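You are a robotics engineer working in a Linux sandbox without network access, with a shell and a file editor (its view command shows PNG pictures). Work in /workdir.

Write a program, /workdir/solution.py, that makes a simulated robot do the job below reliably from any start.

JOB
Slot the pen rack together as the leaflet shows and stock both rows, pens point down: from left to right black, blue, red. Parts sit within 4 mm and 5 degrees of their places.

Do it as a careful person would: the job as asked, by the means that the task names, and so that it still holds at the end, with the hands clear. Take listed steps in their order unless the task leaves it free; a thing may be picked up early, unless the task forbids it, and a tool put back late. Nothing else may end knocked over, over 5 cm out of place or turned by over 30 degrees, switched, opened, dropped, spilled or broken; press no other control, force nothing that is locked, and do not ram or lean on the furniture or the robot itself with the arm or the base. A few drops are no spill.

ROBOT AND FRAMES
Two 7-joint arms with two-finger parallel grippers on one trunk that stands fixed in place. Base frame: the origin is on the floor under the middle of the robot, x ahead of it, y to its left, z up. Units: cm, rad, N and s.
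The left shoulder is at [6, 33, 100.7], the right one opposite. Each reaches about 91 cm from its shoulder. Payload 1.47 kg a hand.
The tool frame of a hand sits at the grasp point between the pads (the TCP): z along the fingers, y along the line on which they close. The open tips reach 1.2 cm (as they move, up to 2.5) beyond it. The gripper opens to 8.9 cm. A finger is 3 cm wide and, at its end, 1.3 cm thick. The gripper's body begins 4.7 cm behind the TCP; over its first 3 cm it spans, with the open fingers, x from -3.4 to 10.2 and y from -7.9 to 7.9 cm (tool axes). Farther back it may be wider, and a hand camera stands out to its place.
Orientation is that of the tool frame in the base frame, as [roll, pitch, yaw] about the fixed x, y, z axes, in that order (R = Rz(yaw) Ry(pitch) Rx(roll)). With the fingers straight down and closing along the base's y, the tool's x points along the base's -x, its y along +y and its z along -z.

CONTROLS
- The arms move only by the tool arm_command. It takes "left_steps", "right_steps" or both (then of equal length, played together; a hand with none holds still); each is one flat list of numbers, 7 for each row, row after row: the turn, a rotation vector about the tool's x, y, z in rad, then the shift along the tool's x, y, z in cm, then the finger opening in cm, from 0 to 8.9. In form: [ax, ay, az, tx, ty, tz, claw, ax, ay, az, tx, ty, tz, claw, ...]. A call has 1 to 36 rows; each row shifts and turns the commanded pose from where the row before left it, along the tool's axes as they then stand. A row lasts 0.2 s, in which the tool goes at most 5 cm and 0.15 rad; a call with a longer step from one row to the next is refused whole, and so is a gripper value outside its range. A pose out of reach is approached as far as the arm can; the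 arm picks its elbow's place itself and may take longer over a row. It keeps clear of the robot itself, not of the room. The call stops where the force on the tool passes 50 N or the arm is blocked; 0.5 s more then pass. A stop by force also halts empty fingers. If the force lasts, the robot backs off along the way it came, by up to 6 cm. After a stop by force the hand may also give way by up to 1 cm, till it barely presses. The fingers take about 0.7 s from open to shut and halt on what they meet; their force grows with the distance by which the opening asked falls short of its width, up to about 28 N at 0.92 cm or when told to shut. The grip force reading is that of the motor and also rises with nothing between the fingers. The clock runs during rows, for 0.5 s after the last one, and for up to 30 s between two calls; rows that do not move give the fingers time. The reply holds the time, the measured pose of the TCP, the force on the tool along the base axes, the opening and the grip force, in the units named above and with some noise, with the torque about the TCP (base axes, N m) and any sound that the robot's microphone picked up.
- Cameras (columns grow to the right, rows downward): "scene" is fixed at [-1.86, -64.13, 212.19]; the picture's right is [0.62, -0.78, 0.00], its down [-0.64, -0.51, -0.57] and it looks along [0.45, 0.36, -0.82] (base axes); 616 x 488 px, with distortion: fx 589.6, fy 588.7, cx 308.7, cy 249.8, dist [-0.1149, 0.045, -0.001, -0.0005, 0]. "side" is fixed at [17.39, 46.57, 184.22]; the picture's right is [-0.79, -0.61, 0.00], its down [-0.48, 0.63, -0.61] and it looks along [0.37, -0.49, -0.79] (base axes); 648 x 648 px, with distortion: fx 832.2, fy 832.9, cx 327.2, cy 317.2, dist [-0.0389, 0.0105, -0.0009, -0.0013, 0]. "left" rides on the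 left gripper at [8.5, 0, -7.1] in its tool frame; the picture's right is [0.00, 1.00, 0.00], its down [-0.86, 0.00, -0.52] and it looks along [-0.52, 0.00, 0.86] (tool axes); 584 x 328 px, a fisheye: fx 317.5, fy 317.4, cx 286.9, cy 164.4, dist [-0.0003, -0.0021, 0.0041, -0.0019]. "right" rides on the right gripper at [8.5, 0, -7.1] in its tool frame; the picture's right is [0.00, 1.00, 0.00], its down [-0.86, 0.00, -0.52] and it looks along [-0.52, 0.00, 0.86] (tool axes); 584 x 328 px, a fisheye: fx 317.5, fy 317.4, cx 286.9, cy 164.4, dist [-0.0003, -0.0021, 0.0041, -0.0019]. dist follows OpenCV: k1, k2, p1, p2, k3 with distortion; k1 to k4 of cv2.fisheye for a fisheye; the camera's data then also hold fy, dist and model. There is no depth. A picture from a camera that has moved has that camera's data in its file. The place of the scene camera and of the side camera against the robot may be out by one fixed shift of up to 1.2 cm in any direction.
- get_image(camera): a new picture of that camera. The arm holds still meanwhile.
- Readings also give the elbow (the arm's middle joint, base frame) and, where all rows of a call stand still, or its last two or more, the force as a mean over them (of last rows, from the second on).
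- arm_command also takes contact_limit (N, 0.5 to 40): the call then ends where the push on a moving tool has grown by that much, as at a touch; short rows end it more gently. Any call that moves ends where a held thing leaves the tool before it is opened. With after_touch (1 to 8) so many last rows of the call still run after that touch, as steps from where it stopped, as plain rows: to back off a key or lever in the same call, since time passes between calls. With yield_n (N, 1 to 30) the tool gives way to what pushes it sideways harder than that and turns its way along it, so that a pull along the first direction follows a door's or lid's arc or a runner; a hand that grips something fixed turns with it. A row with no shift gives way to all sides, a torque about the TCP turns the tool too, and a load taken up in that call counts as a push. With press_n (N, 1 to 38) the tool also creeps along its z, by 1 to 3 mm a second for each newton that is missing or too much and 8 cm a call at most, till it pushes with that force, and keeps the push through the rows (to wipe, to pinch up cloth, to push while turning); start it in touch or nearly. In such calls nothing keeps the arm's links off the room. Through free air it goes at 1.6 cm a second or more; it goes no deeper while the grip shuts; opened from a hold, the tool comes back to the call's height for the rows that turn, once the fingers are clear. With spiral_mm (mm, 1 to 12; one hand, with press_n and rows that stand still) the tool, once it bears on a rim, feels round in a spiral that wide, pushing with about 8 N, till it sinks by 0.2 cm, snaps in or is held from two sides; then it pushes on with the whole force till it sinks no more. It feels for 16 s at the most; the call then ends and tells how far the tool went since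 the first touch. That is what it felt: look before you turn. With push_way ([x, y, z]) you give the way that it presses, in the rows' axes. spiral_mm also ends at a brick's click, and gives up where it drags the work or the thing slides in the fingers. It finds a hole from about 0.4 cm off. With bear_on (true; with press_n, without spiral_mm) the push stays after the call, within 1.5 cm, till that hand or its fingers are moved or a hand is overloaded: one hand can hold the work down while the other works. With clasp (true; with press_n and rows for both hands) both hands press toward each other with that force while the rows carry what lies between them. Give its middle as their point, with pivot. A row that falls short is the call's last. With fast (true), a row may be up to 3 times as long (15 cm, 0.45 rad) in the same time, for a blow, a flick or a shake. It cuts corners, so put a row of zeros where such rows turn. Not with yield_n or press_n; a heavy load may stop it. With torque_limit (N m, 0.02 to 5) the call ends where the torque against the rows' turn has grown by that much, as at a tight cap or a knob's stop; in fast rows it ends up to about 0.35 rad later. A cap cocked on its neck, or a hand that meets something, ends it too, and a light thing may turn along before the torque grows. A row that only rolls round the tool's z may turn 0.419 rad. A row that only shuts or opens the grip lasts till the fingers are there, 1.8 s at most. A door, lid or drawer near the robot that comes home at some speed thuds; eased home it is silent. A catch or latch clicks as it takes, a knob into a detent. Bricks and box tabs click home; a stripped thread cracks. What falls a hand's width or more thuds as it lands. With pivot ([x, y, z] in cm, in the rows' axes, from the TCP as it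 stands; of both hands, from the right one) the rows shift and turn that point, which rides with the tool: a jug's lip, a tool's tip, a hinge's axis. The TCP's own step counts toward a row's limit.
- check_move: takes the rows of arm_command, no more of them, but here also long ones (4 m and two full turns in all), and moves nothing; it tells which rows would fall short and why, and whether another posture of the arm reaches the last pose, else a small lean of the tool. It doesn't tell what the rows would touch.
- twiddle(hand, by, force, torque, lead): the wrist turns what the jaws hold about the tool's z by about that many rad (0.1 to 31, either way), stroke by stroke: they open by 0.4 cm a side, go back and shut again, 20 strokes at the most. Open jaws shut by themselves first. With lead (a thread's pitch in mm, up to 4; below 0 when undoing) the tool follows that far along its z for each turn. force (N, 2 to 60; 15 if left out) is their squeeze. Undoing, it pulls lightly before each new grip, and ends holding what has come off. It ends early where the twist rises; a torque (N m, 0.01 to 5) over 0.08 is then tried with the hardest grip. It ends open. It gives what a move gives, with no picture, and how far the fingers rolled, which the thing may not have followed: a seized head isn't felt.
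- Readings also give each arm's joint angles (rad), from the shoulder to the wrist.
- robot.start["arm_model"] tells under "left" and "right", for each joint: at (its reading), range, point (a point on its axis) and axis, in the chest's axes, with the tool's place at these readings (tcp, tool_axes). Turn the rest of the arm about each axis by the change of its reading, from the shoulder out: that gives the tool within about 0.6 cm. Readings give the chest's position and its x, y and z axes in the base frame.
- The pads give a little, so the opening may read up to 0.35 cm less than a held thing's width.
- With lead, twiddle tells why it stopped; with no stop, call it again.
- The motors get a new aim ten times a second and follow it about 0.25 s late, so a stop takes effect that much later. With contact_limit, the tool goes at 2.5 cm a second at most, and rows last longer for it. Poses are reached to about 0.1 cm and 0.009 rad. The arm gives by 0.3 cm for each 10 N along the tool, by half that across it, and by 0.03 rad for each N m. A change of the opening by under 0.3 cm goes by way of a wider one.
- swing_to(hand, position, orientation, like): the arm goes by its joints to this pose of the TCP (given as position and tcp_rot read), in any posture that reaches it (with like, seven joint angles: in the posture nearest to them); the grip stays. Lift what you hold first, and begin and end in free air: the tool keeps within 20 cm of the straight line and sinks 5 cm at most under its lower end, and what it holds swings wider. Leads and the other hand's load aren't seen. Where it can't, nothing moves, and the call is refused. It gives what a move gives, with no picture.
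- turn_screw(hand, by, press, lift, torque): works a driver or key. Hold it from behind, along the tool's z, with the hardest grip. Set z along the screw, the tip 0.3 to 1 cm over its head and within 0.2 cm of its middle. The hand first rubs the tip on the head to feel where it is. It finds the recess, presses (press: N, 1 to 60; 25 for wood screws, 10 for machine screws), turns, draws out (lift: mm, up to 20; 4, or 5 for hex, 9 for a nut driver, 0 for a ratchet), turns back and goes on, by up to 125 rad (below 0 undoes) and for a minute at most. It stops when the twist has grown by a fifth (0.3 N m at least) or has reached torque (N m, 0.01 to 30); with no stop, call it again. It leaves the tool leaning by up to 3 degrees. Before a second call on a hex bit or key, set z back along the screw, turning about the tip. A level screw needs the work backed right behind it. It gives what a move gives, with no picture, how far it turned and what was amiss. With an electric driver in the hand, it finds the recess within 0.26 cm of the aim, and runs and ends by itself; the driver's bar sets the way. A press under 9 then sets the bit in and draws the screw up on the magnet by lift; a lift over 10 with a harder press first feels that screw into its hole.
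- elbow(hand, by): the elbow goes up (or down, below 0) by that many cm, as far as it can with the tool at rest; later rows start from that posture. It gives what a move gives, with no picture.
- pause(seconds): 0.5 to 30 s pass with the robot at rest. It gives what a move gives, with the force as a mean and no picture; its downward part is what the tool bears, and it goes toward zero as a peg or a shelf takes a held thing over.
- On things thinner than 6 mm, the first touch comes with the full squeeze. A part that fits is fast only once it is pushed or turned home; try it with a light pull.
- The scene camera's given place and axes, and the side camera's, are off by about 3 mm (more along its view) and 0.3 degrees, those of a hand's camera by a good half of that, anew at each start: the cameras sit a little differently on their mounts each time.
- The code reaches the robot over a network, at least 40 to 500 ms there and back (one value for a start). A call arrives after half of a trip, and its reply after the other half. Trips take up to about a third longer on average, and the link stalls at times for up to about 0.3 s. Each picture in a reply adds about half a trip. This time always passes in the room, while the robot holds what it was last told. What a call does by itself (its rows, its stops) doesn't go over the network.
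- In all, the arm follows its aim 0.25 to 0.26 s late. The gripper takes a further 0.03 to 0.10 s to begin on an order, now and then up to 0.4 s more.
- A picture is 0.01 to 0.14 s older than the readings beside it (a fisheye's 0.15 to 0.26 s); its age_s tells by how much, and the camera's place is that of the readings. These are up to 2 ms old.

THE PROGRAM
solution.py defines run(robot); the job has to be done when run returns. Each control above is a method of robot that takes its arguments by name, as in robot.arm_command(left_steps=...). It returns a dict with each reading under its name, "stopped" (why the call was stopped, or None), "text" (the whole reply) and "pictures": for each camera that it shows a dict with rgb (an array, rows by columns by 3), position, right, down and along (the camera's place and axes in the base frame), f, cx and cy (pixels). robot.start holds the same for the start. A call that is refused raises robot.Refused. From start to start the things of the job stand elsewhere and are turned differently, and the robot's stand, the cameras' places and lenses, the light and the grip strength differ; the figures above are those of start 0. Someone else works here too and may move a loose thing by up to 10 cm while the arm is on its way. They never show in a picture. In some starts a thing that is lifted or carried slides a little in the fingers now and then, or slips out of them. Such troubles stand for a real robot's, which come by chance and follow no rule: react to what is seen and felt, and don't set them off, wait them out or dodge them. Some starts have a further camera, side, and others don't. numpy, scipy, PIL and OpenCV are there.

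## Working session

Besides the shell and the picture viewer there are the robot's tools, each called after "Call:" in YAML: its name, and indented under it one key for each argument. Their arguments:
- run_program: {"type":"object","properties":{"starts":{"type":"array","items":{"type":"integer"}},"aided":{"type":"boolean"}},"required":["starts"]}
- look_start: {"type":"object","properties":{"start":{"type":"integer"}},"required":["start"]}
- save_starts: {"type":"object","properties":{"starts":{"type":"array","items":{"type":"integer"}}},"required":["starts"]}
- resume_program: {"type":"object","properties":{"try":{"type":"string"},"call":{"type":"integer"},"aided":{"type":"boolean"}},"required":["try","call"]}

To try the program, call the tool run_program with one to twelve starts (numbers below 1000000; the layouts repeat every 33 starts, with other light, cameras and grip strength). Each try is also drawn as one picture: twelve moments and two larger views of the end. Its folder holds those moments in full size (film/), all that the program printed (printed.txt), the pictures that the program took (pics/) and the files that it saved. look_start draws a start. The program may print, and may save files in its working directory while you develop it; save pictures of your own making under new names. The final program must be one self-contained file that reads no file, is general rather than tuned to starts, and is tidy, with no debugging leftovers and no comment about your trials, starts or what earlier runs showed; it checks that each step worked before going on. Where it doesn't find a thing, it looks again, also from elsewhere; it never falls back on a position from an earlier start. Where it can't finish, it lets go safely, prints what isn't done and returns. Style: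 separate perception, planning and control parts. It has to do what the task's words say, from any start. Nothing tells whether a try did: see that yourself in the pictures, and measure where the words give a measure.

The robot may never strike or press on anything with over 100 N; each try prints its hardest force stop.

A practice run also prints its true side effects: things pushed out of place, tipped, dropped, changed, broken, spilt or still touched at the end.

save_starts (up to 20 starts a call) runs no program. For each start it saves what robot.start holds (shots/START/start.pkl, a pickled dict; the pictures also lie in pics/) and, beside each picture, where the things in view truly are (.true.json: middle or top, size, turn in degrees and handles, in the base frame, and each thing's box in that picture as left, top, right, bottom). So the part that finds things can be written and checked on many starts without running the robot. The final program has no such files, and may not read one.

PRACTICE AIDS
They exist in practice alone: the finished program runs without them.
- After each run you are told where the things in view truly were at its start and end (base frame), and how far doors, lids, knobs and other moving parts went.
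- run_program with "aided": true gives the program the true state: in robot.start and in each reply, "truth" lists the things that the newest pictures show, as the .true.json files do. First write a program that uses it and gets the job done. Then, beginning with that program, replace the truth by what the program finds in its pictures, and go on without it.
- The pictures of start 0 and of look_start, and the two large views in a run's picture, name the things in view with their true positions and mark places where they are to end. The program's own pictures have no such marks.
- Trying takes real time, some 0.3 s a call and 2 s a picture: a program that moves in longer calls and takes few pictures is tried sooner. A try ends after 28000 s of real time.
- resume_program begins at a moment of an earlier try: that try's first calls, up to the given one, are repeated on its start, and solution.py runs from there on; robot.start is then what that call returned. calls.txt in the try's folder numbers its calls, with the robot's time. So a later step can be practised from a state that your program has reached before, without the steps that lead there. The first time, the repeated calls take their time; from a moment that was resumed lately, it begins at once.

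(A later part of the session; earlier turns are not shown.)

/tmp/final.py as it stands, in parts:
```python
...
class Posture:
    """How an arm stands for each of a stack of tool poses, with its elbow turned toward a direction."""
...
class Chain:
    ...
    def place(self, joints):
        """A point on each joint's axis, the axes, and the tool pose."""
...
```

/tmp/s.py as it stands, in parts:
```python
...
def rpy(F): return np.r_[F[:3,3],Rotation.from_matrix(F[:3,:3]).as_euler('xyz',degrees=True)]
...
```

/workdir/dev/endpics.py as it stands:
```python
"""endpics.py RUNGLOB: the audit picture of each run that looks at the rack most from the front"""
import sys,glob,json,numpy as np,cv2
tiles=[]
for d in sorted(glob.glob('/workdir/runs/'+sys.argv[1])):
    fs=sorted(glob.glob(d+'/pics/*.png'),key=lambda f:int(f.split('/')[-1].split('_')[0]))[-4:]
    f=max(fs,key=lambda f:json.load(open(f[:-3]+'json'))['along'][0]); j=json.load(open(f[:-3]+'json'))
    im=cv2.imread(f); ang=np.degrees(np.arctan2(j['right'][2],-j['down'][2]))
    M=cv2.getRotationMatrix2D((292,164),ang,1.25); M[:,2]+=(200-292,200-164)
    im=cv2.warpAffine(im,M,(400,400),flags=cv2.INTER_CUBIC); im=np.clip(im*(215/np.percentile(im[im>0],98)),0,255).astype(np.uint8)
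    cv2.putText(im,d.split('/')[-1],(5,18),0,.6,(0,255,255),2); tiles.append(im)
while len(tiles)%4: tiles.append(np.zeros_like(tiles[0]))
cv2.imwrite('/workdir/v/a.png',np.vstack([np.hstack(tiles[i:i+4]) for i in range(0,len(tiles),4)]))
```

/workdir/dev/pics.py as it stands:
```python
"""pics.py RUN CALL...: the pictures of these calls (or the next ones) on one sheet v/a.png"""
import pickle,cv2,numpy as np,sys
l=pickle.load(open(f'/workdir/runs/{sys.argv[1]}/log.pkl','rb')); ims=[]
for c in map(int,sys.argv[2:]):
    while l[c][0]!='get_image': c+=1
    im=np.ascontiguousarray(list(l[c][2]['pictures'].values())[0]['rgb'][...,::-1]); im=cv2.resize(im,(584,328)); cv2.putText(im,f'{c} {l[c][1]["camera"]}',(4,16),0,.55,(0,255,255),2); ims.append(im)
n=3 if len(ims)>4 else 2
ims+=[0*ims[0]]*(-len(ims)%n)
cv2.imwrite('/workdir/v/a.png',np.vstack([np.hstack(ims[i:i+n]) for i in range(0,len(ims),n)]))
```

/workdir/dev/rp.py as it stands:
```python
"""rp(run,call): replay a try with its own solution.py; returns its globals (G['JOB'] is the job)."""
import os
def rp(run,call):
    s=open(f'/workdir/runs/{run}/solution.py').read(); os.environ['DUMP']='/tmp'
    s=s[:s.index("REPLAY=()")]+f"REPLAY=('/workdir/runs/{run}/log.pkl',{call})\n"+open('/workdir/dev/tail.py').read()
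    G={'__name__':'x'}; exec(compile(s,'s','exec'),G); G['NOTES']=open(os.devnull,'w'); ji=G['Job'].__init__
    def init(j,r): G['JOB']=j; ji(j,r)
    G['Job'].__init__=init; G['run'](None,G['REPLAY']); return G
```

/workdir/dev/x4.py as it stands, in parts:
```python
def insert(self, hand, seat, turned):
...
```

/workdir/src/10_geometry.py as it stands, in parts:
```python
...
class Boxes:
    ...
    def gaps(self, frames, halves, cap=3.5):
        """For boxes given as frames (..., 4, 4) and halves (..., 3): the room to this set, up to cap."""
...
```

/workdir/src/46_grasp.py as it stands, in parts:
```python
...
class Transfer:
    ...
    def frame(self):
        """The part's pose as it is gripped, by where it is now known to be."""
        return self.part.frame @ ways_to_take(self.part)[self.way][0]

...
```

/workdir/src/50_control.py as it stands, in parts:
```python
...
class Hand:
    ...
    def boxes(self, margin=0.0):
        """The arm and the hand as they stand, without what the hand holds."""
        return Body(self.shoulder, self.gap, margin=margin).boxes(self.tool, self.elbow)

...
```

Call:
run_program:
  starts: [153,154,148,143,136,140,122,123,124,125,126,127]

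```text
start 153: the program ran to its end; ended at 995 s after 552 calls; force stops 0; side effects: none; picture: runs/035_start153/film.png
truly, at the start (base frame, cm): side panel middle [63.0, 26.0, 80.8], turned -37.0 degrees; hole plate middle [80.1, -1.4, 75.4], turned -89.0 degrees; side panel middle [66.6, 23.3, 80.8], turned 143.0 degrees; hole plate middle [86.3, -1.4, 75.4], turned -89.0 degrees; header panel middle [70.5, 20.3, 80.8], turned -127.0 degrees; click pen middle [68.6, -21.2, 81.7], turned -93.0 degrees; click pen middle [68.5, -25.3, 81.7], turned -23.0 degrees; click pen middle [68.3, -29.3, 81.7], turned 47.0 degrees; click pen middle [73.3, -21.1, 81.7], turned 117.0 degrees; click pen middle [73.1, -25.5, 81.7], turned -173.0 degrees; click pen middle [73.0, -29.8, 81.7], turned -103.0 degrees; panel holder middle [66.6, 23.3, 75.0], turned -127.0 degrees
truly, at the end (base frame, cm): side panel middle [65.8, -9.6, 80.8], turned -91.0 degrees; hole plate middle [67.5, -3.0, 83.6], turned -90.0 degrees; side panel middle [65.9, 3.6, 80.8], turned -90.0 degrees; hole plate middle [61.8, -3.0, 80.2], turned -90.0 degrees; header panel middle [70.9, -3.0, 89.0], turned -90.0 degrees; click pen middle [61.5, -6.9, 82.1], turned -55.0 degrees; click pen middle [62.0, 0.2, 82.1], turned -41.0 degrees; click pen middle [67.9, -3.4, 85.5], turned -25.0 degrees; click pen middle [61.6, -2.7, 82.1], turned 29.0 degrees; click pen middle [67.5, -6.7, 85.5], turned 174.0 degrees; click pen middle [67.2, 0.2, 85.5], turned -116.0 degrees; arm sleeve pack middle [38.0, 65.0, 98.1], turned -6.0 degrees
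The rack is put together and stocked.

start 154: the program ran to its end; ended at 1158 s after 614 calls; force stops 0; side effects: none; picture: runs/035_start154/film.png
truly, at the start (base frame, cm): side panel middle [65.6, 28.5, 80.8], turned 21.0 degrees; hole plate middle [77.9, 4.2, 75.4], turned -92.0 degrees; side panel middle [69.8, 30.1, 80.8], turned -159.0 degrees; hole plate middle [84.1, 3.9, 75.4], turned -92.0 degrees; header panel middle [74.3, 31.9, 80.8], turned -69.0 degrees; click pen middle [59.3, -5.6, 81.7], turned -93.0 degrees; click pen middle [59.2, -9.7, 81.7], turned -23.0 degrees; click pen middle [59.0, -13.7, 81.7], turned 47.0 degrees; click pen middle [64.0, -5.5, 81.7], turned 117.0 degrees; click pen middle [63.7, -9.9, 81.7], turned -173.0 degrees; click pen middle [63.6, -14.2, 81.7], turned -103.0 degrees; pen block middle [61.5, -9.7, 76.5], turned -93.0 degrees; pen rack base middle [66.0, 7.0, 76.7], turned -90.0 degrees; panel holder middle [69.8, 30.1, 75.0], turned -69.0 degrees
truly, at the end (base frame, cm): side panel middle [65.9, 0.4, 80.8], turned -90.0 degrees; hole plate middle [67.6, 7.0, 83.6], turned -90.0 degrees; side panel middle [65.9, 13.6, 80.8], turned -90.0 degrees; hole plate middle [62.0, 6.9, 80.2], turned -90.0 degrees; header panel middle [70.9, 7.0, 89.0], turned -90.0 degrees; click pen middle [68.0, 3.0, 85.5], turned -15.0 degrees; click pen middle [62.3, 10.2, 82.1], turned -21.0 degrees; click pen middle [67.9, 6.8, 85.5], turned 46.0 degrees; click pen middle [62.0, 7.0, 82.1], turned 80.0 degrees; click pen middle [62.3, 3.1, 82.1], turned 55.0 degrees; click pen middle [67.2, 10.9, 85.5], turned 152.0 degrees; arm sleeve pack middle [38.0, 75.0, 98.1], turned -6.0 degrees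; arm sleeve pack middle [22.0, 75.0, 98.1], turned -1.0 degrees
Trouble: the hole plate is not where it was.
The rack is put together and stocked.

start 148: the program ran to its end; ended at 1362 s after 619 calls; force stops 0; side effects: none; picture: runs/035_start148/film.png
truly, at the start (base frame, cm): side panel middle [65.2, 15.8, 80.8], turned -3.0 degrees; hole plate middle [72.5, -4.7, 75.4], turned -90.0 degrees; side panel middle [69.7, 15.6, 80.8], turned 177.0 degrees; hole plate middle [78.7, -4.7, 75.4], turned -90.0 degrees; header panel middle [74.6, 15.3, 80.8], turned -93.0 degrees; click pen middle [58.6, -23.3, 81.7], turned -70.0 degrees; click pen middle [60.2, -27.1, 81.7], turned 0.0 degrees; click pen middle [61.6, -30.9, 81.7], turned 70.0 degrees; click pen middle [63.0, -21.4, 81.7], turned 140.0 degrees; click pen middle [64.4, -25.5, 81.7], turned -150.0 degrees; click pen middle [66.0, -29.5, 81.7], turned -80.0 degrees; arm sleeve pack middle [33.0, 60.0, 98.1], turned -6.0 degrees; arm sleeve pack middle [17.0, 60.0, 98.1], turned -1.0 degrees; date bag middle [31.0, 60.6, 65.4], turned 3.0 degrees
truly, at the end (base frame, cm): side panel middle [60.9, -14.6, 80.8], turned -90.0 degrees; hole plate middle [62.6, -8.1, 83.6], turned -90.0 degrees; side panel middle [60.9, -1.4, 80.8], turned -90.0 degrees; hole plate middle [57.0, -8.0, 80.2], turned 90.0 degrees; header panel middle [65.9, -8.0, 89.0], turned -90.0 degrees; click pen middle [62.4, -12.1, 85.5], turned -81.0 degrees; click pen middle [57.2, -4.7, 82.1], turned -16.0 degrees; click pen middle [63.0, -8.3, 85.5], turned -9.0 degrees; click pen middle [57.1, -8.1, 82.1], turned 166.0 degrees; click pen middle [56.8, -11.7, 82.1], turned -155.0 degrees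; click pen middle [62.6, -4.4, 85.5], turned 143.0 degrees; arm sleeve pack middle [33.0, 60.0, 98.1], turned -6.0 degrees; arm sleeve pack middle [17.0, 60.0, 98.1], turned -1.0 degrees; pen block middle [62.3, -26.3, 76.5], turned -70.0 degrees
Trouble: the hole plate has left the right hand.
The rack is put together and stocked.

start 143: the program ran to its end; ended at 1146 s after 572 calls; force stops 0; side effects: none; picture: runs/035_start143/film.png
truly, at the start (base frame, cm): side panel middle [62.8, 18.4, 80.8], turned 13.0 degrees; hole plate middle [81.8, -15.9, 75.4], turned -60.0 degrees; side panel middle [67.2, 19.3, 80.8], turned -167.0 degrees; hole plate middle [87.1, -12.8, 75.4], turned -60.0 degrees; header panel middle [71.9, 20.4, 80.8], turned -77.0 degrees; click pen middle [65.5, -22.1, 81.7], turned -79.0 degrees; click pen middle [66.4, -26.1, 81.7], turned -9.0 degrees; click pen middle [67.2, -30.1, 81.7], turned 61.0 degrees; click pen middle [70.1, -20.9, 81.7], turned 131.0 degrees; click pen middle [70.9, -25.2, 81.7], turned -159.0 degrees; click pen middle [71.9, -29.4, 81.7], turned -89.0 degrees; arm sleeve pack middle [38.0, 60.0, 98.1], turned -6.0 degrees; arm sleeve pack middle [22.0, 60.0, 98.1], turned -1.0 degrees; date bag middle [36.0, 60.6, 65.4], turned 3.0 degrees
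truly, at the end (base frame, cm): side panel middle [65.9, -14.6, 80.8], turned -90.0 degrees; hole plate middle [62.0, -8.0, 80.2], turned -90.0 degrees; side panel middle [65.9, -1.4, 80.8], turned -90.0 degrees; hole plate middle [67.6, -8.0, 83.6], turned -90.0 degrees; header panel middle [70.9, -8.0, 89.0], turned -90.0 degrees; click pen middle [67.9, -12.0, 85.5], turned -29.0 degrees; click pen middle [62.3, -4.7, 82.1], turned -21.0 degrees; click pen middle [68.0, -8.4, 85.5], turned -11.0 degrees; click pen middle [61.8, -8.3, 82.1], turned 18.0 degrees; click pen middle [62.1, -12.0, 82.1], turned -155.0 degrees; click pen middle [67.6, -4.6, 85.5], turned -135.0 degrees; arm sleeve pack middle [38.0, 60.0, 98.1], turned -6.0 degrees; arm sleeve pack middle [22.0, 60.0, 98.1], turned -1.0 degrees
Trouble: the fingers met something on the way to the hole plate.
The rack is put together and stocked.

start 136: the program ran to its end; ended at 1043 s after 577 calls; force stops 0; side effects: none; picture: runs/035_start136/film.png
truly, at the start (base frame, cm): side panel middle [60.6, 28.5, 80.8], turned 19.0 degrees; hole plate middle [81.5, 1.0, 75.4], turned -71.0 degrees; side panel middle [64.8, 30.0, 80.8], turned -161.0 degrees; hole plate middle [87.4, 3.0, 75.4], turned -71.0 degrees; header panel middle [69.4, 31.5, 80.8], turned -71.0 degrees; click pen middle [63.5, -11.6, 81.7], turned -100.0 degrees; click pen middle [63.0, -15.7, 81.7], turned -30.0 degrees; click pen middle [62.3, -19.7, 81.7], turned 40.0 degrees; click pen middle [68.2, -12.2, 81.7], turned 110.0 degrees; click pen middle [67.5, -16.4, 81.7], turned -180.0 degrees; click pen middle [66.9, -20.7, 81.7], turned -110.0 degrees; panel holder middle [64.8, 30.0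, 75.0], turned -71.0 degrees; pen rack base middle [66.0, 7.0, 76.7], turned -90.0 degrees
truly, at the end (base frame, cm): side panel middle [66.0, 0.4, 80.8], turned -90.0 degrees; hole plate middle [62.1, 7.0, 80.2], turned -90.0 degrees; side panel middle [66.0, 13.6, 80.8], turned -90.0 degrees; hole plate middle [67.7, 6.9, 83.6], turned -90.0 degrees; header panel middle [71.0, 7.0, 89.0], turned -90.0 degrees; click pen middle [68.1, 3.6, 85.5], turned -2.0 degrees; click pen middle [62.5, 10.2, 82.1], turned -23.0 degrees; click pen middle [68.1, 6.6, 85.5], turned -5.0 degrees; click pen middle [62.2, 6.8, 82.1], turned 150.0 degrees; click pen middle [62.4, 3.2, 82.1], turned 55.0 degrees; click pen middle [67.8, 10.9, 85.5], turned 158.0 degrees; arm sleeve pack middle [38.0, 75.0, 98.1], turned -6.0 degrees; arm sleeve pack middle [22.0, 75.0, 98.1], turned -1.0 degrees; panel holder middle [64.8, 30.0, 75.0], turned -71.0 degrees
The rack is put together and stocked.

start 140: the program ran to its end; ended at 1021 s after 564 calls; force stops 0; side effects: none; picture: runs/035_start140/film.png
truly, at the start (base frame, cm): side panel middle [67.4, 24.8, 80.8], turned -7.0 degrees; hole plate middle [76.4, -5.9, 75.4], turned -87.0 degrees; side panel middle [71.8, 24.2, 80.8], turned 173.0 degrees; hole plate middle [82.6, -5.5, 75.4], turned -87.0 degrees; header panel middle [76.7, 23.6, 80.8], turned -97.0 degrees; click pen middle [65.2, -18.4, 81.7], turned -94.0 degrees; click pen middle [65.1, -22.5, 81.7], turned -24.0 degrees; click pen middle [64.7, -26.5, 81.7], turned 46.0 degrees; click pen middle [70.0, -18.5, 81.7], turned 116.0 degrees; click pen middle [69.6, -22.8, 81.7], turned -174.0 degrees; click pen middle [69.4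, -27.1, 81.7], turned -104.0 degrees; arm sleeve pack middle [33.0, 70.0, 97.6]; arm sleeve pack middle [17.0, 70.0, 98.1], turned -1.0 degrees; date bag middle [31.0, 70.6, 65.4], turned 3.0 degrees; pen rack base middle [61.0, 2.0, 76.7], turned -90.0 degrees
truly, at the end (base frame, cm): side panel middle [61.0, -4.6, 80.8], turned -90.0 degrees; hole plate middle [62.7, 1.9, 83.6], turned -90.0 degrees; side panel middle [61.0, 8.6, 80.8], turned -90.0 degrees; hole plate middle [57.0, 2.0, 80.2], turned -90.0 degrees; header panel middle [66.0, 2.0, 89.0], turned -90.0 degrees; click pen middle [57.1, -1.9, 82.1], turned -94.0 degrees; click pen middle [57.3, 5.3, 82.1], turned -126.0 degrees; click pen middle [63.1, 1.6, 85.5], turned -12.0 degrees; click pen middle [57.3, 1.6, 82.1], turned -102.0 degrees; click pen middle [62.9, -1.8, 85.5], turned 85.0 degrees; click pen middle [62.4, 5.8, 85.5], turned 142.0 degrees
The rack is put together and stocked.

start 122: the program ran to its end; ended at 1043 s after 532 calls; force stops 0; side effects: none; picture: runs/035_start122/film.png
truly, at the start (base frame, cm): side panel middle [59.6, 18.9, 80.8], turned -9.0 degrees; hole plate middle [75.9, -11.5, 75.4], turned -92.0 degrees; side panel middle [64.0, 18.2, 80.8], turned 171.0 degrees; hole plate middle [82.1, -11.7, 75.4], turned -92.0 degrees; header panel middle [68.8, 17.4, 80.8], turned -99.0 degrees; click pen middle [62.7, -24.4, 81.7], turned -117.0 degrees; click pen middle [60.9, -28.1, 81.7], turned -47.0 degrees; click pen middle [59.0, -31.7, 81.7], turned 23.0 degrees; click pen middle [67.0, -26.3, 81.7], turned 93.0 degrees; click pen middle [65.0, -30.2, 81.7], turned 163.0 degrees; click pen middle [63.1, -34.0, 81.7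], turned -127.0 degrees; arm sleeve pack middle [33.0, 65.0, 98.1], turned -6.0 degrees; arm sleeve pack middle [17.0, 65.0, 98.1], turned -1.0 degrees; date bag middle [31.0, 65.6, 65.4], turned 3.0 degrees
truly, at the end (base frame, cm): side panel middle [60.9, -9.6, 80.8], turned -90.0 degrees; hole plate middle [62.7, -3.0, 83.6], turned -90.0 degrees; side panel middle [61.0, 3.6, 80.8], turned -90.0 degrees; hole plate middle [57.0, -3.1, 80.2], turned -90.0 degrees; header panel middle [66.0, -3.1, 89.0], turned -90.0 degrees; click pen middle [62.5, -6.9, 85.5], turned -29.0 degrees; click pen middle [62.5, 0.3, 85.5], turned -4.0 degrees; click pen middle [57.3, -3.0, 82.1], turned 35.0 degrees; click pen middle [62.7, -3.1, 85.5], turned 180.0 degrees; click pen middle [56.9, -6.6, 82.1], turned 160.0 degrees; click pen middle [56.7, 0.8, 82.1], turned 140.0 degrees; arm sleeve pack middle [33.0, 65.0, 98.1], turned -6.0 degrees; arm sleeve pack middle [17.0, 65.0, 98.1], turned -1.0 degrees; pen block middle [62.9, -29.1, 76.5], turned -118.0 degrees
The rack is put together and stocked.

start 123: the program ran to its end; ended at 976 s after 546 calls; force stops 0; side effects: none; picture: runs/035_start123/film.png
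truly, at the start (base frame, cm): side panel middle [65.1, 22.3, 80.8], turned 38.0 degrees; hole plate middle [79.0, -8.9, 75.4], turned -79.0 degrees; side panel middle [68.7, 25.0, 80.8], turned -142.0 degrees; hole plate middle [85.1, -7.7, 75.4], turned -79.0 degrees; header panel middle [72.5, 28.0, 80.8], turned -52.0 degrees; click pen middle [61.6, -17.4, 81.7], turned -109.0 degrees; click pen middle [60.4, -21.3, 81.7], turned -39.0 degrees; click pen middle [59.1, -25.1, 81.7], turned 31.0 degrees; click pen middle [66.2, -18.7, 81.7], turned 101.0 degrees; click pen middle [64.7, -22.7, 81.7], turned 171.0 degrees; click pen middle [63.5, -26.9, 81.7], turned -119.0 degrees; arm sleeve pack middle [38.0, 65.0, 98.1], turned -6.0 degrees; arm sleeve pack middle [22.0, 65.0, 98.1], turned -1.0 degrees; date bag middle [36.0, 65.6, 65.4], turned 3.0 degrees
truly, at the end (base frame, cm): side panel middle [66.0, -9.6, 80.8], turned -90.0 degrees; hole plate middle [67.7, -3.1, 83.6], turned -90.0 degrees; side panel middle [65.9, 3.6, 80.8], turned -90.0 degrees; hole plate middle [62.1, -3.1, 80.2], turned -90.0 degrees; header panel middle [71.0, -3.1, 89.0], turned -90.0 degrees; click pen middle [68.1, -6.4, 85.5], turned -15.0 degrees; click pen middle [62.2, 0.3, 82.1], turned -50.0 degrees; click pen middle [68.0, -3.4, 85.5], turned -10.0 degrees; click pen middle [61.9, -2.8, 82.1], turned 18.0 degrees; click pen middle [62.1, -6.9, 82.1], turned 177.0 degrees; click pen middle [67.3, 0.9, 85.5], turned 147.0 degrees; arm sleeve pack middle [38.0, 65.0, 98.1], turned -6.0 degrees
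The rack is put together and stocked.

start 124: the program ran to its end; ended at 1204 s after 563 calls; force stops 0; side effects: none; picture: runs/035_start124/film.png
truly, at the start (base frame, cm): side panel middle [61.9, 27.2, 80.8], turned 22.0 degrees; hole plate middle [74.3, -1.3, 75.4], turned -84.0 degrees; side panel middle [66.0, 28.9, 80.8], turned -158.0 degrees; hole plate middle [80.4, -0.7, 75.4], turned -84.0 degrees; header panel middle [70.5, 30.8, 80.8], turned -68.0 degrees; click pen middle [60.7, -16.6, 81.7], turned -66.0 degrees; click pen middle [62.4, -20.3, 81.7], turned 4.0 degrees; click pen middle [64.0, -24.0, 81.7], turned 74.0 degrees; click pen middle [64.9, -14.5, 81.7], turned 144.0 degrees; click pen middle [66.6, -18.5, 81.7], turned -146.0 degrees; click pen middle [68.4, -22.4, 81.7], turned -76.0 degrees; arm sleeve pack middle [33.0, 70.0, 98.1], turned -6.0 degrees; arm sleeve pack middle [17.0, 70.0, 98.1], turned -1.0 degrees; arm sleeve pack middle [1.0, 70.0, 98.1], turned 4.0 degrees; date bag middle [31.0, 70.6, 65.4], turned 3.0 degrees
truly, at the end (base frame, cm): side panel middle [61.0, -4.6, 80.8], turned -90.0 degrees; hole plate middle [62.6, 2.0, 83.6], turned -90.0 degrees; side panel middle [60.9, 8.6, 80.8], turned -90.0 degrees; hole plate middle [57.0, 1.9, 80.2], turned -90.0 degrees; header panel middle [66.0, 2.0, 89.0], turned -90.0 degrees; click pen middle [63.1, -1.8, 85.5], turned -14.0 degrees; click pen middle [57.4, 5.3, 82.1], turned -7.0 degrees; click pen middle [63.0, 1.8, 85.5], turned -24.0 degrees; click pen middle [56.7, 1.8, 82.1], turned 127.0 degrees; click pen middle [57.1, -1.6, 82.1], turned 115.0 degrees; click pen middle [62.7, 5.5, 85.5], turned 143.0 degrees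; arm sleeve pack middle [33.0, 70.0, 98.1], turned -6.0 degrees; arm sleeve pack middle [17.0, 70.0, 98.1], turned -1.0 degrees
Trouble: the hole plate is not where it was.
The rack is put together and stocked.

start 125: the program ran to its end; ended at 945 s after 524 calls; force stops 0; side effects: none; picture: runs/035_start125/film.png
truly, at the start (base frame, cm): side panel middle [68.0, 15.5, 80.8], turned 23.0 degrees; hole plate middle [74.0, -9.4, 75.4], turned -90.0 degrees; side panel middle [72.2, 17.3, 80.8], turned -157.0 degrees; hole plate middle [80.2, -9.4, 75.4], turned -90.0 degrees; header panel middle [76.7, 19.1, 80.8], turned -67.0 degrees; click pen middle [53.4, -25.0, 81.7], turned -67.0 degrees; click pen middle [55.1, -28.7, 81.7], turned 3.0 degrees; click pen middle [56.7, -32.5, 81.7], turned 73.0 degrees; click pen middle [57.7, -23.0, 81.7], turned 143.0 degrees; click pen middle [59.3, -27.0, 81.7], turned -147.0 degrees; click pen middle [61.1, -30.9, 81.7], turned -77.0 degrees; panel holder middle [72.2, 17.3, 75.0], turned -67.0 degrees; pen rack base middle [61.0, -8.0, 76.7], turned -90.0 degrees; arm sleeve pack middle [33.0, 60.0, 98.1], turned -6.0 degrees
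truly, at the end (base frame, cm): side panel middle [60.9, -14.6, 80.8], turned -90.0 degrees; hole plate middle [62.6, -8.1, 83.6], turned -90.0 degrees; side panel middle [60.9, -1.4, 80.8], turned -90.0 degrees; hole plate middle [57.0, -8.1, 80.2], turned -90.0 degrees; header panel middle [65.9, -8.0, 89.0], turned -90.0 degrees; click pen middle [62.7, -11.8, 85.5], turned -75.0 degrees; click pen middle [57.4, -4.7, 82.1], turned 11.0 degrees; click pen middle [62.7, -8.3, 85.5], turned 152.0 degrees; click pen middle [56.6, -7.7, 82.1], turned 151.0 degrees; click pen middle [57.1, -11.7, 82.1], turned 39.0 degrees; click pen middle [62.6, -4.5, 85.5], turned 159.0 degrees; arm sleeve pack middle [33.0, 60.0, 98.1], turned -6.0 degrees; arm sleeve pack middle [17.0, 60.0, 98.1], turned -1.0 degrees; pen block middle [57.2, -27.8, 76.5], turned -67.0 degrees
The rack is put together and stocked.

start 126: the program ran to its end; ended at 1080 s after 513 calls; force stops 0; side effects: none; picture: runs/035_start126/film.png
truly, at the start (base frame, cm): side panel middle [63.3, 14.2, 80.8], turned 36.0 degrees; hole plate middle [77.2, -8.8, 75.4], turned -72.0 degrees; side panel middle [66.9, 16.8, 80.8], turned -144.0 degrees; hole plate middle [83.1, -6.9, 75.4], turned -72.0 degrees; header panel middle [70.9, 19.6, 80.8], turned -54.0 degrees; click pen middle [62.3, -24.9, 81.7], turned -52.0 degrees; click pen middle [64.9, -28.0, 81.7], turned 18.0 degrees; click pen middle [67.4, -31.2, 81.7], turned 88.0 degrees; click pen middle [65.9, -21.8, 81.7], turned 158.0 degrees; click pen middle [68.5, -25.2, 81.7], turned -132.0 degrees; click pen middle [71.2, -28.5, 81.7], turned -62.0 degrees; panel holder middle [66.9, 16.8, 75.0],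 turned -54.0 degrees; pen rack base middle [61.0, -8.0, 76.7], turned -90.0 degrees
truly, at the end (base frame, cm): side panel middle [60.9, -14.6, 80.8], turned -90.0 degrees; hole plate middle [57.0, -8.1, 80.2], turned -90.0 degrees; side panel middle [60.9, -1.4, 80.8], turned -90.0 degrees; hole plate middle [62.6, -8.0, 83.6], turned -90.0 degrees; header panel middle [65.9, -8.0, 89.0], turned -90.0 degrees; click pen middle [62.4, -11.4, 85.5], turned -29.0 degrees; click pen middle [62.8, -4.2, 85.5], turned 37.0 degrees; click pen middle [63.0, -8.2, 85.5], turned 46.0 degrees; click pen middle [57.2, -8.4, 82.1], turned 166.0 degrees; click pen middle [56.8, -12.0, 82.1], turned -50.0 degrees; click pen middle [57.2, -4.9, 82.1], turned -69.0 degrees; arm sleeve pack middle [33.0, 60.0, 98.1], turned -6.0 degrees; arm sleeve pack middle [17.0, 60.0, 98.1], turned -1.0 degrees
The rack is put together and stocked.

start 127: the program ran to its end; ended at 952 s after 522 calls; force stops 0; side effects: none; picture: runs/035_start127/film.png
truly, at the start (base frame, cm): side panel middle [58.5, 37.1, 80.8], turned -25.0 degrees; hole plate middle [73.6, 8.9, 75.4], turned -100.0 degrees; side panel middle [62.6, 35.2, 80.8], turned 155.0 degrees; hole plate middle [79.8, 7.9, 75.4], turned -100.0 degrees; header panel middle [67.0, 33.2, 80.8], turned -115.0 degrees; click pen middle [54.0, -8.6, 81.7], turned -65.0 degrees; click pen middle [55.8, -12.3, 81.7], turned 5.0 degrees; click pen middle [57.5, -15.9, 81.7], turned 75.0 degrees; click pen middle [58.2, -6.3, 81.7], turned 145.0 degrees; click pen middle [60.0, -10.3, 81.7], turned -145.0 degrees; click pen middle [61.9, -14.1, 81.7], turned -75.0 degrees; pen block middle [57.9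, -11.2, 76.5], turned -65.0 degrees; pen rack base middle [61.0, 12.0, 76.7], turned -90.0 degrees; panel holder middle [62.6, 35.2, 75.0], turned -115.0 degrees
truly, at the end (base frame, cm): side panel middle [61.0, 18.6, 80.8], turned -90.0 degrees; hole plate middle [62.7, 12.0, 83.6], turned -90.0 degrees; side panel middle [61.0, 5.4, 80.8], turned -90.0 degrees; hole plate middle [57.1, 11.9, 80.2], turned -90.0 degrees; header panel middle [66.0, 12.0, 89.0], turned -90.0 degrees; click pen middle [63.0, 8.1, 85.5], turned -15.0 degrees; click pen middle [57.4, 15.4, 82.1], turned 25.0 degrees; click pen middle [62.9, 12.0, 85.5], turned -9.0 degrees; click pen middle [56.7, 11.7, 82.1], turned 150.0 degrees; click pen middle [57.2, 8.5, 82.1], turned 54.0 degrees; click pen middle [62.4, 15.4, 85.5], turned 143.0 degrees; arm sleeve pack middle [33.0, 80.0, 98.1], turned -6.0 degrees; panel holder middle [62.6, 35.2, 75.0], turned -115.0 degrees
The rack is put together and stocked.
```

```bash
cd /workdir && python3 dev/endpics.py '035*' && echo leant: $(grep -l -E "leant|hardest press" runs/035*/notes.txt) && for r in runs/035*; do echo $r $(grep -c ELBOW $r/notes.txt) hemmed $(grep -c HEMMED $r/notes.txt) pecks $(grep -c peck $r/notes.txt) $(tail -1 $r/notes.txt); done; grep -h -A2 ELBOW runs/035*/notes.txt | grep -E "ELBOW|lifted" | cut -c1-150 | head -70
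```

```text
leant: runs/035_start143/notes.txt
runs/035_start122 0 hemmed 0 pecks 20 [532 1043s] cpu 192 rss 236
runs/035_start123 0 hemmed 0 pecks 18 [546 976s] cpu 197 rss 328
runs/035_start124 0 hemmed 0 pecks 16 [563 1203s] cpu 257 rss 456
runs/035_start125 3 hemmed 0 pecks 18 [524 945s] cpu 195 rss 236
runs/035_start126 0 hemmed 0 pecks 16 [513 1080s] cpu 191 rss 232
runs/035_start127 0 hemmed 0 pecks 19 [522 952s] cpu 194 rss 237
runs/035_start136 0 hemmed 0 pecks 18 [577 1043s] cpu 214 rss 328
runs/035_start140 0 hemmed 0 pecks 26 [564 1021s] cpu 200 rss 246
runs/035_start143 1 hemmed 0 pecks 23 [572 1146s] cpu 207 rss 329
runs/035_start148 3 hemmed 0 pecks 19 [619 1361s] cpu 254 rss 469
runs/035_start153 0 hemmed 0 pecks 21 [552 995s] cpu 243 rss 324
runs/035_start154 1 hemmed 0 pecks 20 [614 1158s] cpu 273 rss 487
[230 382s] ELBOW left 16 1 [ -0.64  47.13 125.83] [ 0.91 -0.68 -0.77  2.01 -0.46  1.64  0.22] [ 40.61  41.83 110.91]
[231 384s] lifted [ -1.46  36.41 129.5 ] [ 0.23 -0.44 -0.36  2.03 -0.15  1.52 -0.09] [ 40.62  41.82 110.87]
[239 394s] ELBOW left 7 5 [ 29.14  38.89 118.77] [-0.41  0.79  0.82  1.44 -0.52  0.77 -0.63] [75.21 17.32 91.77]
[240 395s] lifted [ 27.52  32.79 121.44] [-0.06  0.64  0.32  1.46 -0.    0.7  -0.91] [75.21 17.35 91.77]
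[241 396s] ELBOW left 2 3 [ 29.94  36.11 117.85] [-0.23  0.8   0.48  1.23  0.16  0.93 -1.18] [76.37 19.09 91.93]
[242 398s] lifted [ 29.96  33.77 118.45] [-0.08  0.76  0.25  1.23  0.36  0.95 -1.28] [76.34 19.03 91.91]
[61 151s] ELBOW right 6 1 [ 35.19 -32.1  106.3 ] [-0.09  1.24  0.68  1.03 -0.79  0.43  0.08] [83.73 -7.56 80.73]
[62 152s] lifted [ 34.44 -28.53 108.54] [ 0.11  1.13  0.32  1.08 -0.18  0.33 -0.23] [83.72 -7.54 80.64]
[26 71s] ELBOW left 28 1 [ 29.93  34.56 118.41] [-0.21  0.8   0.73  1.44  0.38  1.1  -1.51] [60.54 -0.19 91.5 ]
[27 73s] lifted [ 28.7   30.72 119.78] [ 0.02  0.7   0.38  1.42  0.64  1.19 -1.65] [60.56 -0.12 91.53]
[335 698s] ELBOW left 22 6 [ 29.58  35.31 118.59] [-0.2   0.76  0.48  1.25  0.2   1.05 -1.22] [72.99 16.17 92.52]
[336 699s] lifted [ 29.47  33.09 119.23] [-0.05  0.73  0.24  1.24  0.38  1.08 -1.31] [72.98 16.15 92.51]
[585 1265s] ELBOW left 9 3 [ 29.79  34.28 118.76] [-0.17  0.76  0.49  1.09  0.17  1.55  1.83] [64.42 15.09 96.53]
[586 1267s] lifted [ 29.28  32.78 119.46] [-0.05  0.73  0.28  1.08  0.31  1.57  1.76] [64.46 15.14 96.56]
[29 63s] ELBOW left 11 2 [  5.29  55.57 120.2 ] [ 1.36 -0.98 -0.83  2.06 -0.78  1.76  0.65] [ 42.39  38.   109.51]
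[30 65s] lifted [ -2.09  34.18 129.42] [ 0.06 -0.46 -0.13  2.13 -0.1   1.37 -0.  ] [ 42.42  37.99 109.55]
```

View /workdir/v/a.png

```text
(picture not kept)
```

```bash
cd /workdir && for s in 154 143 124 148; do echo == $s; grep -v trim runs/035_start$s/notes.txt | grep -B9 -A3 TROUBLE | cut -c1-210; done
```

```text
== 154
[192 355s] measure side panel [65.99  0.41 74.62 -2.99 -0.07  0.16] d [ 0.01 -0.    0.   -0.17 -0.04 -0.01] 213 243 0.86
[192 355s] measure side panel [65.98 13.61 74.62  0.    0.22  0.08] d [-0.01 -0.    0.   -0.    0.06 -0.  ] 187 220 0.83
[192 355s] HOME left side panel True [ 0.03 -0.    0.01] [-0.02  0.23  0.2 ]
[194 361s] r travel 2 [ 41.12 -42.05 111.05 179.91   0.    -0.11] q [-0.16 -0.38 -0.07  2.   -0.03  1.51 -0.22]
[194 361s] pick hole plate left 0.95 [  0.04   0.     2.37 180.   -27.5    0.  ] 5.74 True None
[196 365s] l travel 2 [  67.21   54.64   91.18 -169.82   -9.4    53.57] q [-0.45  0.68  0.28  1.28 -0.44  1.23  0.88]
[197 365s] measure hole plate [67.   56.38 74.3   0.05  0.02 79.87] d [ 0.03 -0.01  0.02  0.03  0.01 -0.1 ] 197 197 0.98
[200 368s] l travel 1 [  67.15   56.41   79.18 -179.91  -27.39   79.93] q [-0.28  0.73  0.02  1.6  -0.7   0.73  1.64]
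[201 368s] measure hole plate [67.   56.38 74.3   0.04  0.01 79.88] d [ 0.   -0.    0.01 -0.01 -0.    0.  ] 197 303 0.64
[201 368s] TROUBLE the hole plate is not where it was
[203 373s] l travel 2 [  61.7    21.04  107.99 -179.62  -24.92   -0.06] q [-0.14 -0.01  0.38  1.88 -0.14  0.85  0.31]
[207 377s] l travel 1 [ 67.72  32.95 109.8  179.68 -48.19 -24.92] q [-0.22  0.01  0.15  1.96  0.79  0.53 -1.07]
[210 380s] r travel 1 [  60.47  -20.26  109.78 -179.97  -24.92    0.  ] q [-0.01 -0.05  0.27  1.87 -0.12  0.9   0.32]
== 143
[58 146s] measure hole plate [ 87.15 -12.82  75.42   0.05  -0.01  30.43] d [ 0.04 -0.05 -0.02  0.06 -0.03 -0.09] 194 194 0.97
[61 151s] ELBOW right 6 1 [ 35.19 -32.1  106.3 ] [-0.09  1.24  0.68  1.03 -0.79  0.43  0.08] [83.73 -7.56 80.73]
[62 152s] r elbow {} [83.72 -7.54 80.64] F [ 0.  -0.2  0.2] gap 4.21 right hand out of reach, approached as far as the arm can: row 1
[62 152s] lifted [ 34.44 -28.53 108.54] [ 0.11  1.13  0.32  1.08 -0.18  0.33 -0.23] [83.72 -7.54 80.64]
[63 154s] r travel 2 [ 83.73  -7.54  80.64 179.97 -37.82  30.37] q [ 0.11  1.13  0.32  1.08 -0.18  0.33 -0.23]
[64 154s] measure hole plate [ 87.15 -12.81  75.42   0.    -0.    30.42] d [ 0.01  0.   -0.01 -0.05  0.01 -0.01] 367 367 0.99
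[68 161s] r arm_c {'contact_limit': 3.0} [83.88 -7.49 79.01] F [-0.6 -1.1  0. ] gap 4.21 the right forearm leant on something, up to 16 N
[68 161s] at [ 0.81  0.07 -0.64 -0.09  0.83 -0.  ] False
[69 164s] r arm_c {'contact_limit': 8.0} [83.6  -7.5  80.47] F [-0.6  0.4  0.6] gap 4.21 the right forearm leant on something, up to 16 N
[69 164s] TROUBLE the fingers met something on the way to the hole plate
[70 165s] r arm_c {'contact_limit': 8.0} [83.6  -7.51 81.08] F [-0.6 -0.5  0. ] gap 4.21 
[72 168s] l travel 1 [ 61.41  21.05 110.4  179.79 -24.92   0.23] q [-0.04 -0.03  0.28  1.83 -0.12  0.92  0.3 ]
[75 171s] l travel 1 [  66.42   31.04  108.32 -179.91  -48.01  -24.98] q [-0.06 -0.02  0.04  2.05  0.81  0.47 -1.07]
== 124
[163 353s] measure side panel [61.   -4.58 74.66  0.02  0.09  0.02] d [ 0.01 -0.01  0.   -0.03 -0.02  0.02] 151 176 0.83
[163 353s] measure side panel [60.99  8.64 74.58  0.34  0.08 -0.06] d [-0.   -0.   -0.   -0.    0.03 -0.  ] 192 240 0.78
[163 353s] HOME left side panel True [ 0.06  0.03 -0.01] [0.34 0.07 0.03]
[165 361s] r travel 2 [ 41.04 -41.96 111.01 179.91  -0.23   0.  ] q [ 0.02 -0.4  -0.21  2.01 -0.08  1.51 -0.17]
[165 361s] pick hole plate left 1.15 [ -0.08   0.     2.39 180.   -32.5    0.  ] 5.74 True None
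[167 366s] l travel 2 [ 49.25 -21.77  92.09 164.78  -5.79  43.2 ] q [ 1.21  0.68 -0.39  1.35  0.14  0.9   1.6 ]
[168 366s] measure hole plate [ 52.06 -23.44  74.2    0.07  -0.     0.08] d [ 0.01  0.06 -0.06  0.05 -0.01  0.09] 167 167 0.97
[171 371s] l travel 1 [  51.99  -23.43   79.01 -179.79  -32.49   -0.11] q [ 1.29  0.98 -0.44  1.33 -0.23  0.62  1.25]
[172 371s] measure hole plate [ 52.06 -23.45  74.17   0.04  -0.     0.08] d [-0.   -0.   -0.03 -0.04  0.    0.  ] 170 265 0.63
[172 371s] TROUBLE the hole plate is not where it was
[174 376s] l travel 1 [ 60.74  21.45 109.14 179.79 -24.98  -0.11] q [ 0.9  -0.07 -0.65  1.89 -0.18  0.88  0.34]
[178 381s] l travel 1 [  68.57   33.71  110.51 -179.51  -47.67  -24.98] q [ 0.97  0.08 -1.08  1.9   0.85  0.6  -1.1 ]
[181 384s] r travel 1 [  63.86  -20.18  108.48 -179.97  -24.81    0.11] q [ 0.19  0.07  0.06  1.78 -0.14  0.88  0.31]
== 148
[174 361s] pick hole plate right 1.06 [  0.09   0.     2.35 180.   -25.     0.  ] 5.74 True None
[176 364s] r travel 2 [  77.75   -4.75   91.63 -152.52  -16.62  -25.21] q [0.28 0.77 0.1  1.29 0.16 0.56 0.59]
[177 364s] measure hole plate [78.67 -4.65 75.51  0.01  0.02  0.11] d [-0.   -0.05  0.04  0.02 -0.08 -0.09] 194 194 0.97
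[180 369s] r travel 1 [ 78.72  -4.89  80.18 179.98 -24.81   0.11] q [ 0.46  1.05 -0.1   1.06 -0.14  0.64  0.52]
[181 369s] measure hole plate [78.67 -4.64 75.49  0.01  0.01  0.11] d [-0.    0.   -0.02  0.   -0.01  0.01] 292 303 0.95
[185 378s] r arm_c {'contact_limit': 3.0} [78.73 -4.67 77.96] F [0.9 0.1 0.1] gap 5.93 
[185 378s] at [ 0.02  0.03 -0.12 -0.21  0.28 -0.01] False
[186 379s] gripped 5.76 [-0.4 -0.7  2.2] [ 0.06  0.07 -0.15  0.08 -0.12 -0.01]
[187 382s] r arm_c {} [78.73 -4.58 81.13] F [ 0.2 -0.1  0.4] gap 0.0 stopped in row 8 (right hand): the held thing left the tool; the commanded pose is now the measured one
[187 382s] TROUBLE the hole plate has left the right hand
[189 386s] r arm_c {'contact_limit': 8.0} [78.82 -4.58 83.16] F [-1.   0.3  0.2] gap 0.42 
[191 389s] l travel 1 [ 60.4   18.33 108.27 179.79 -24.98   0.17] q [ 0.07 -0.03  0.24  1.9  -0.15  0.86  0.38]
[195 394s] l travel 1 [  68.28   33.52  108.18 -179.51  -48.13  -25.61] q [-0.06  0.04 -0.02  1.97  0.83  0.51 -1.13]
```

```bash
cd /workdir && grep -n -E "pick|later|leant" runs/035_start143/notes.txt | head -12 | cut -c1-200; cat > /tmp/a.py <<'E'
import sys; sys.path.insert(0,'dev')
from rp import rp
G=rp('035_start143',68); globals().update(G); J=G['JOB']; A=J.arms; h=A.hands[1]
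print(rpy(h.aim),rpy(h.tool),h.gap,h.joints,h.elbow)
for name,toward,T in (('top aim',Z,h.aim),('real',h.elbow-h.shoulder,h.tool),('real aim',h.elbow-h.shoulder,h.aim)):
    p=Posture(h.shoulder,T[None],toward); print(name,'flex',p.flex,'twist',p.twist,'wrist',p.frames[0,:,:3,3])
    for t in J.scene.things:
        g=t.boxes.gaps(p.frames[0],p.halves)
        if g.min()<3.4: print('   ',t.name,t.frame[:3,3],g)
P,Ax,T=h.chain.place(h.joints); print(P,Ax)
E
OMP_NUM_THREADS=1 python3 /tmp/a.py; python3 dev/pics.py 035_start143 58 64 2>&1 | tail -2; ls runs/035_start143/film
```

```text
69:[55 135s] later [ 87.09 -12.79  75.44  -0.01   0.02  30.52] 0.18
70:[55 135s] pick hole plate right 0.2 [ -0.38   6.32   2.6  180.   -37.5    0.  ] 3.9700000000000006 True None
83:[68 161s] r arm_c {'contact_limit': 3.0} [83.88 -7.49 79.01] F [-0.6 -1.1  0. ] gap 4.21 the right forearm leant on something, up to 16 N
85:[69 164s] r arm_c {'contact_limit': 8.0} [83.6  -7.5  80.47] F [-0.6  0.4  0.6] gap 4.21 the right forearm leant on something, up to 16 N
110:[83 179s] later [ 87.1  -12.76  75.42   0.01   0.02  30.42] -0.21
111:[83 179s] later [ 81.74 -15.91  75.45   0.02   0.01  30.52] 0.76
114:[85 194s] pick side panel left -0.03 [  3.2   0.    9.3 180.   25.  180. ] 0.5 True None
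171:[131 274s] pick side panel left -0.17 [  4.2   0.   12.4 180.  -10.    0. ] 0.5 True None
228:[174 348s] pick hole plate right 0.9 [  0.26   0.     2.35 180.   -17.5    0.  ] 5.74 True None
289:[217 419s] pick hole plate right 0.23 [ -0.08   6.32   2.6  180.   -27.5    0.  ] 3.9700000000000006 True None
357:[261 489s] pick header left 0.3 [  0.    4.5  11.3 180.   35.   90. ] 0.5 True None
499:[331 628s] pick pen right 0.79 [ -0.44   0.    11.52 180.   -20.     0.  ] 1.1 True None
ENDOFLOG end
[  83.63   -7.56   78.01 -180.    -37.5    30.42] [ 83.88  -7.49  79.01 179.91 -38.33  30.42] 4.21 [ 0.11  1.17  0.32  1.06 -0.18  0.3  -0.23] [ 34.51 -28.31 107.39]
top aim flex [0.32] twist [0.43] wrist [[ 67.43 -14.66  95.67]
 [ 67.76 -12.44  89.44]
 [ 51.91 -18.13 103.17]
 [ 24.36 -27.05 105.35]]
    pen [ 65.46 -22.12  74.57] [2.99 3.5  1.51 3.5 ]
    pen [ 70.17 -21.21  74.55] [2.3  3.49 2.22 3.5 ]
real flex [0.3] twist [-0.29] wrist [[ 67.63 -15.71  96.13]
 [ 68.2  -14.32  89.68]
 [ 52.93 -22.25 102.98]
 [ 25.07 -29.88 105.24]]
    pen [ 65.46 -22.12  74.57] [0.41 1.64 1.05 3.5 ]
    pen [ 70.17 -21.21  74.55] [0.89 2.03 1.19 3.5 ]
real aim flex [0.3] twist [-0.26] wrist [[ 67.63 -15.73  95.39]
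 [ 68.12 -14.41  88.91]
 [ 52.97 -22.19 102.43]
 [ 25.11 -29.79 105.  ]]
    pen [ 65.46 -22.12  74.57] [0.17 1.4  0.74 3.5 ]
    pen [ 70.17 -21.21  74.55] [0.7  1.83 0.87 3.5 ]
[[  6.   -32.99 100.71]
 [  6.   -32.99 100.71]
 [ 32.84 -29.97 112.06]
 [ 34.59 -28.13 107.46]
 [ 64.81 -16.6   93.82]
 [ 64.81 -16.6   93.82]
 [ 75.89 -12.12  90.78]] [[ 0.    0.    1.  ]
 [-0.11  0.99  0.  ]
 [ 0.92  0.1   0.39]
 [-0.23  0.93  0.29]
 [ 0.74  0.36 -0.57]
 [-0.34  0.93  0.14]
 [ 0.53  0.31 -0.79]]
00_0s.png
01_57s.png
02_87s.png
03_135s.png
04_204s.png
05_290s.png
06_365s.png
07_508s.png
08_707s.png
09_926s.png
10_1029s.png
11_1146s.png
```

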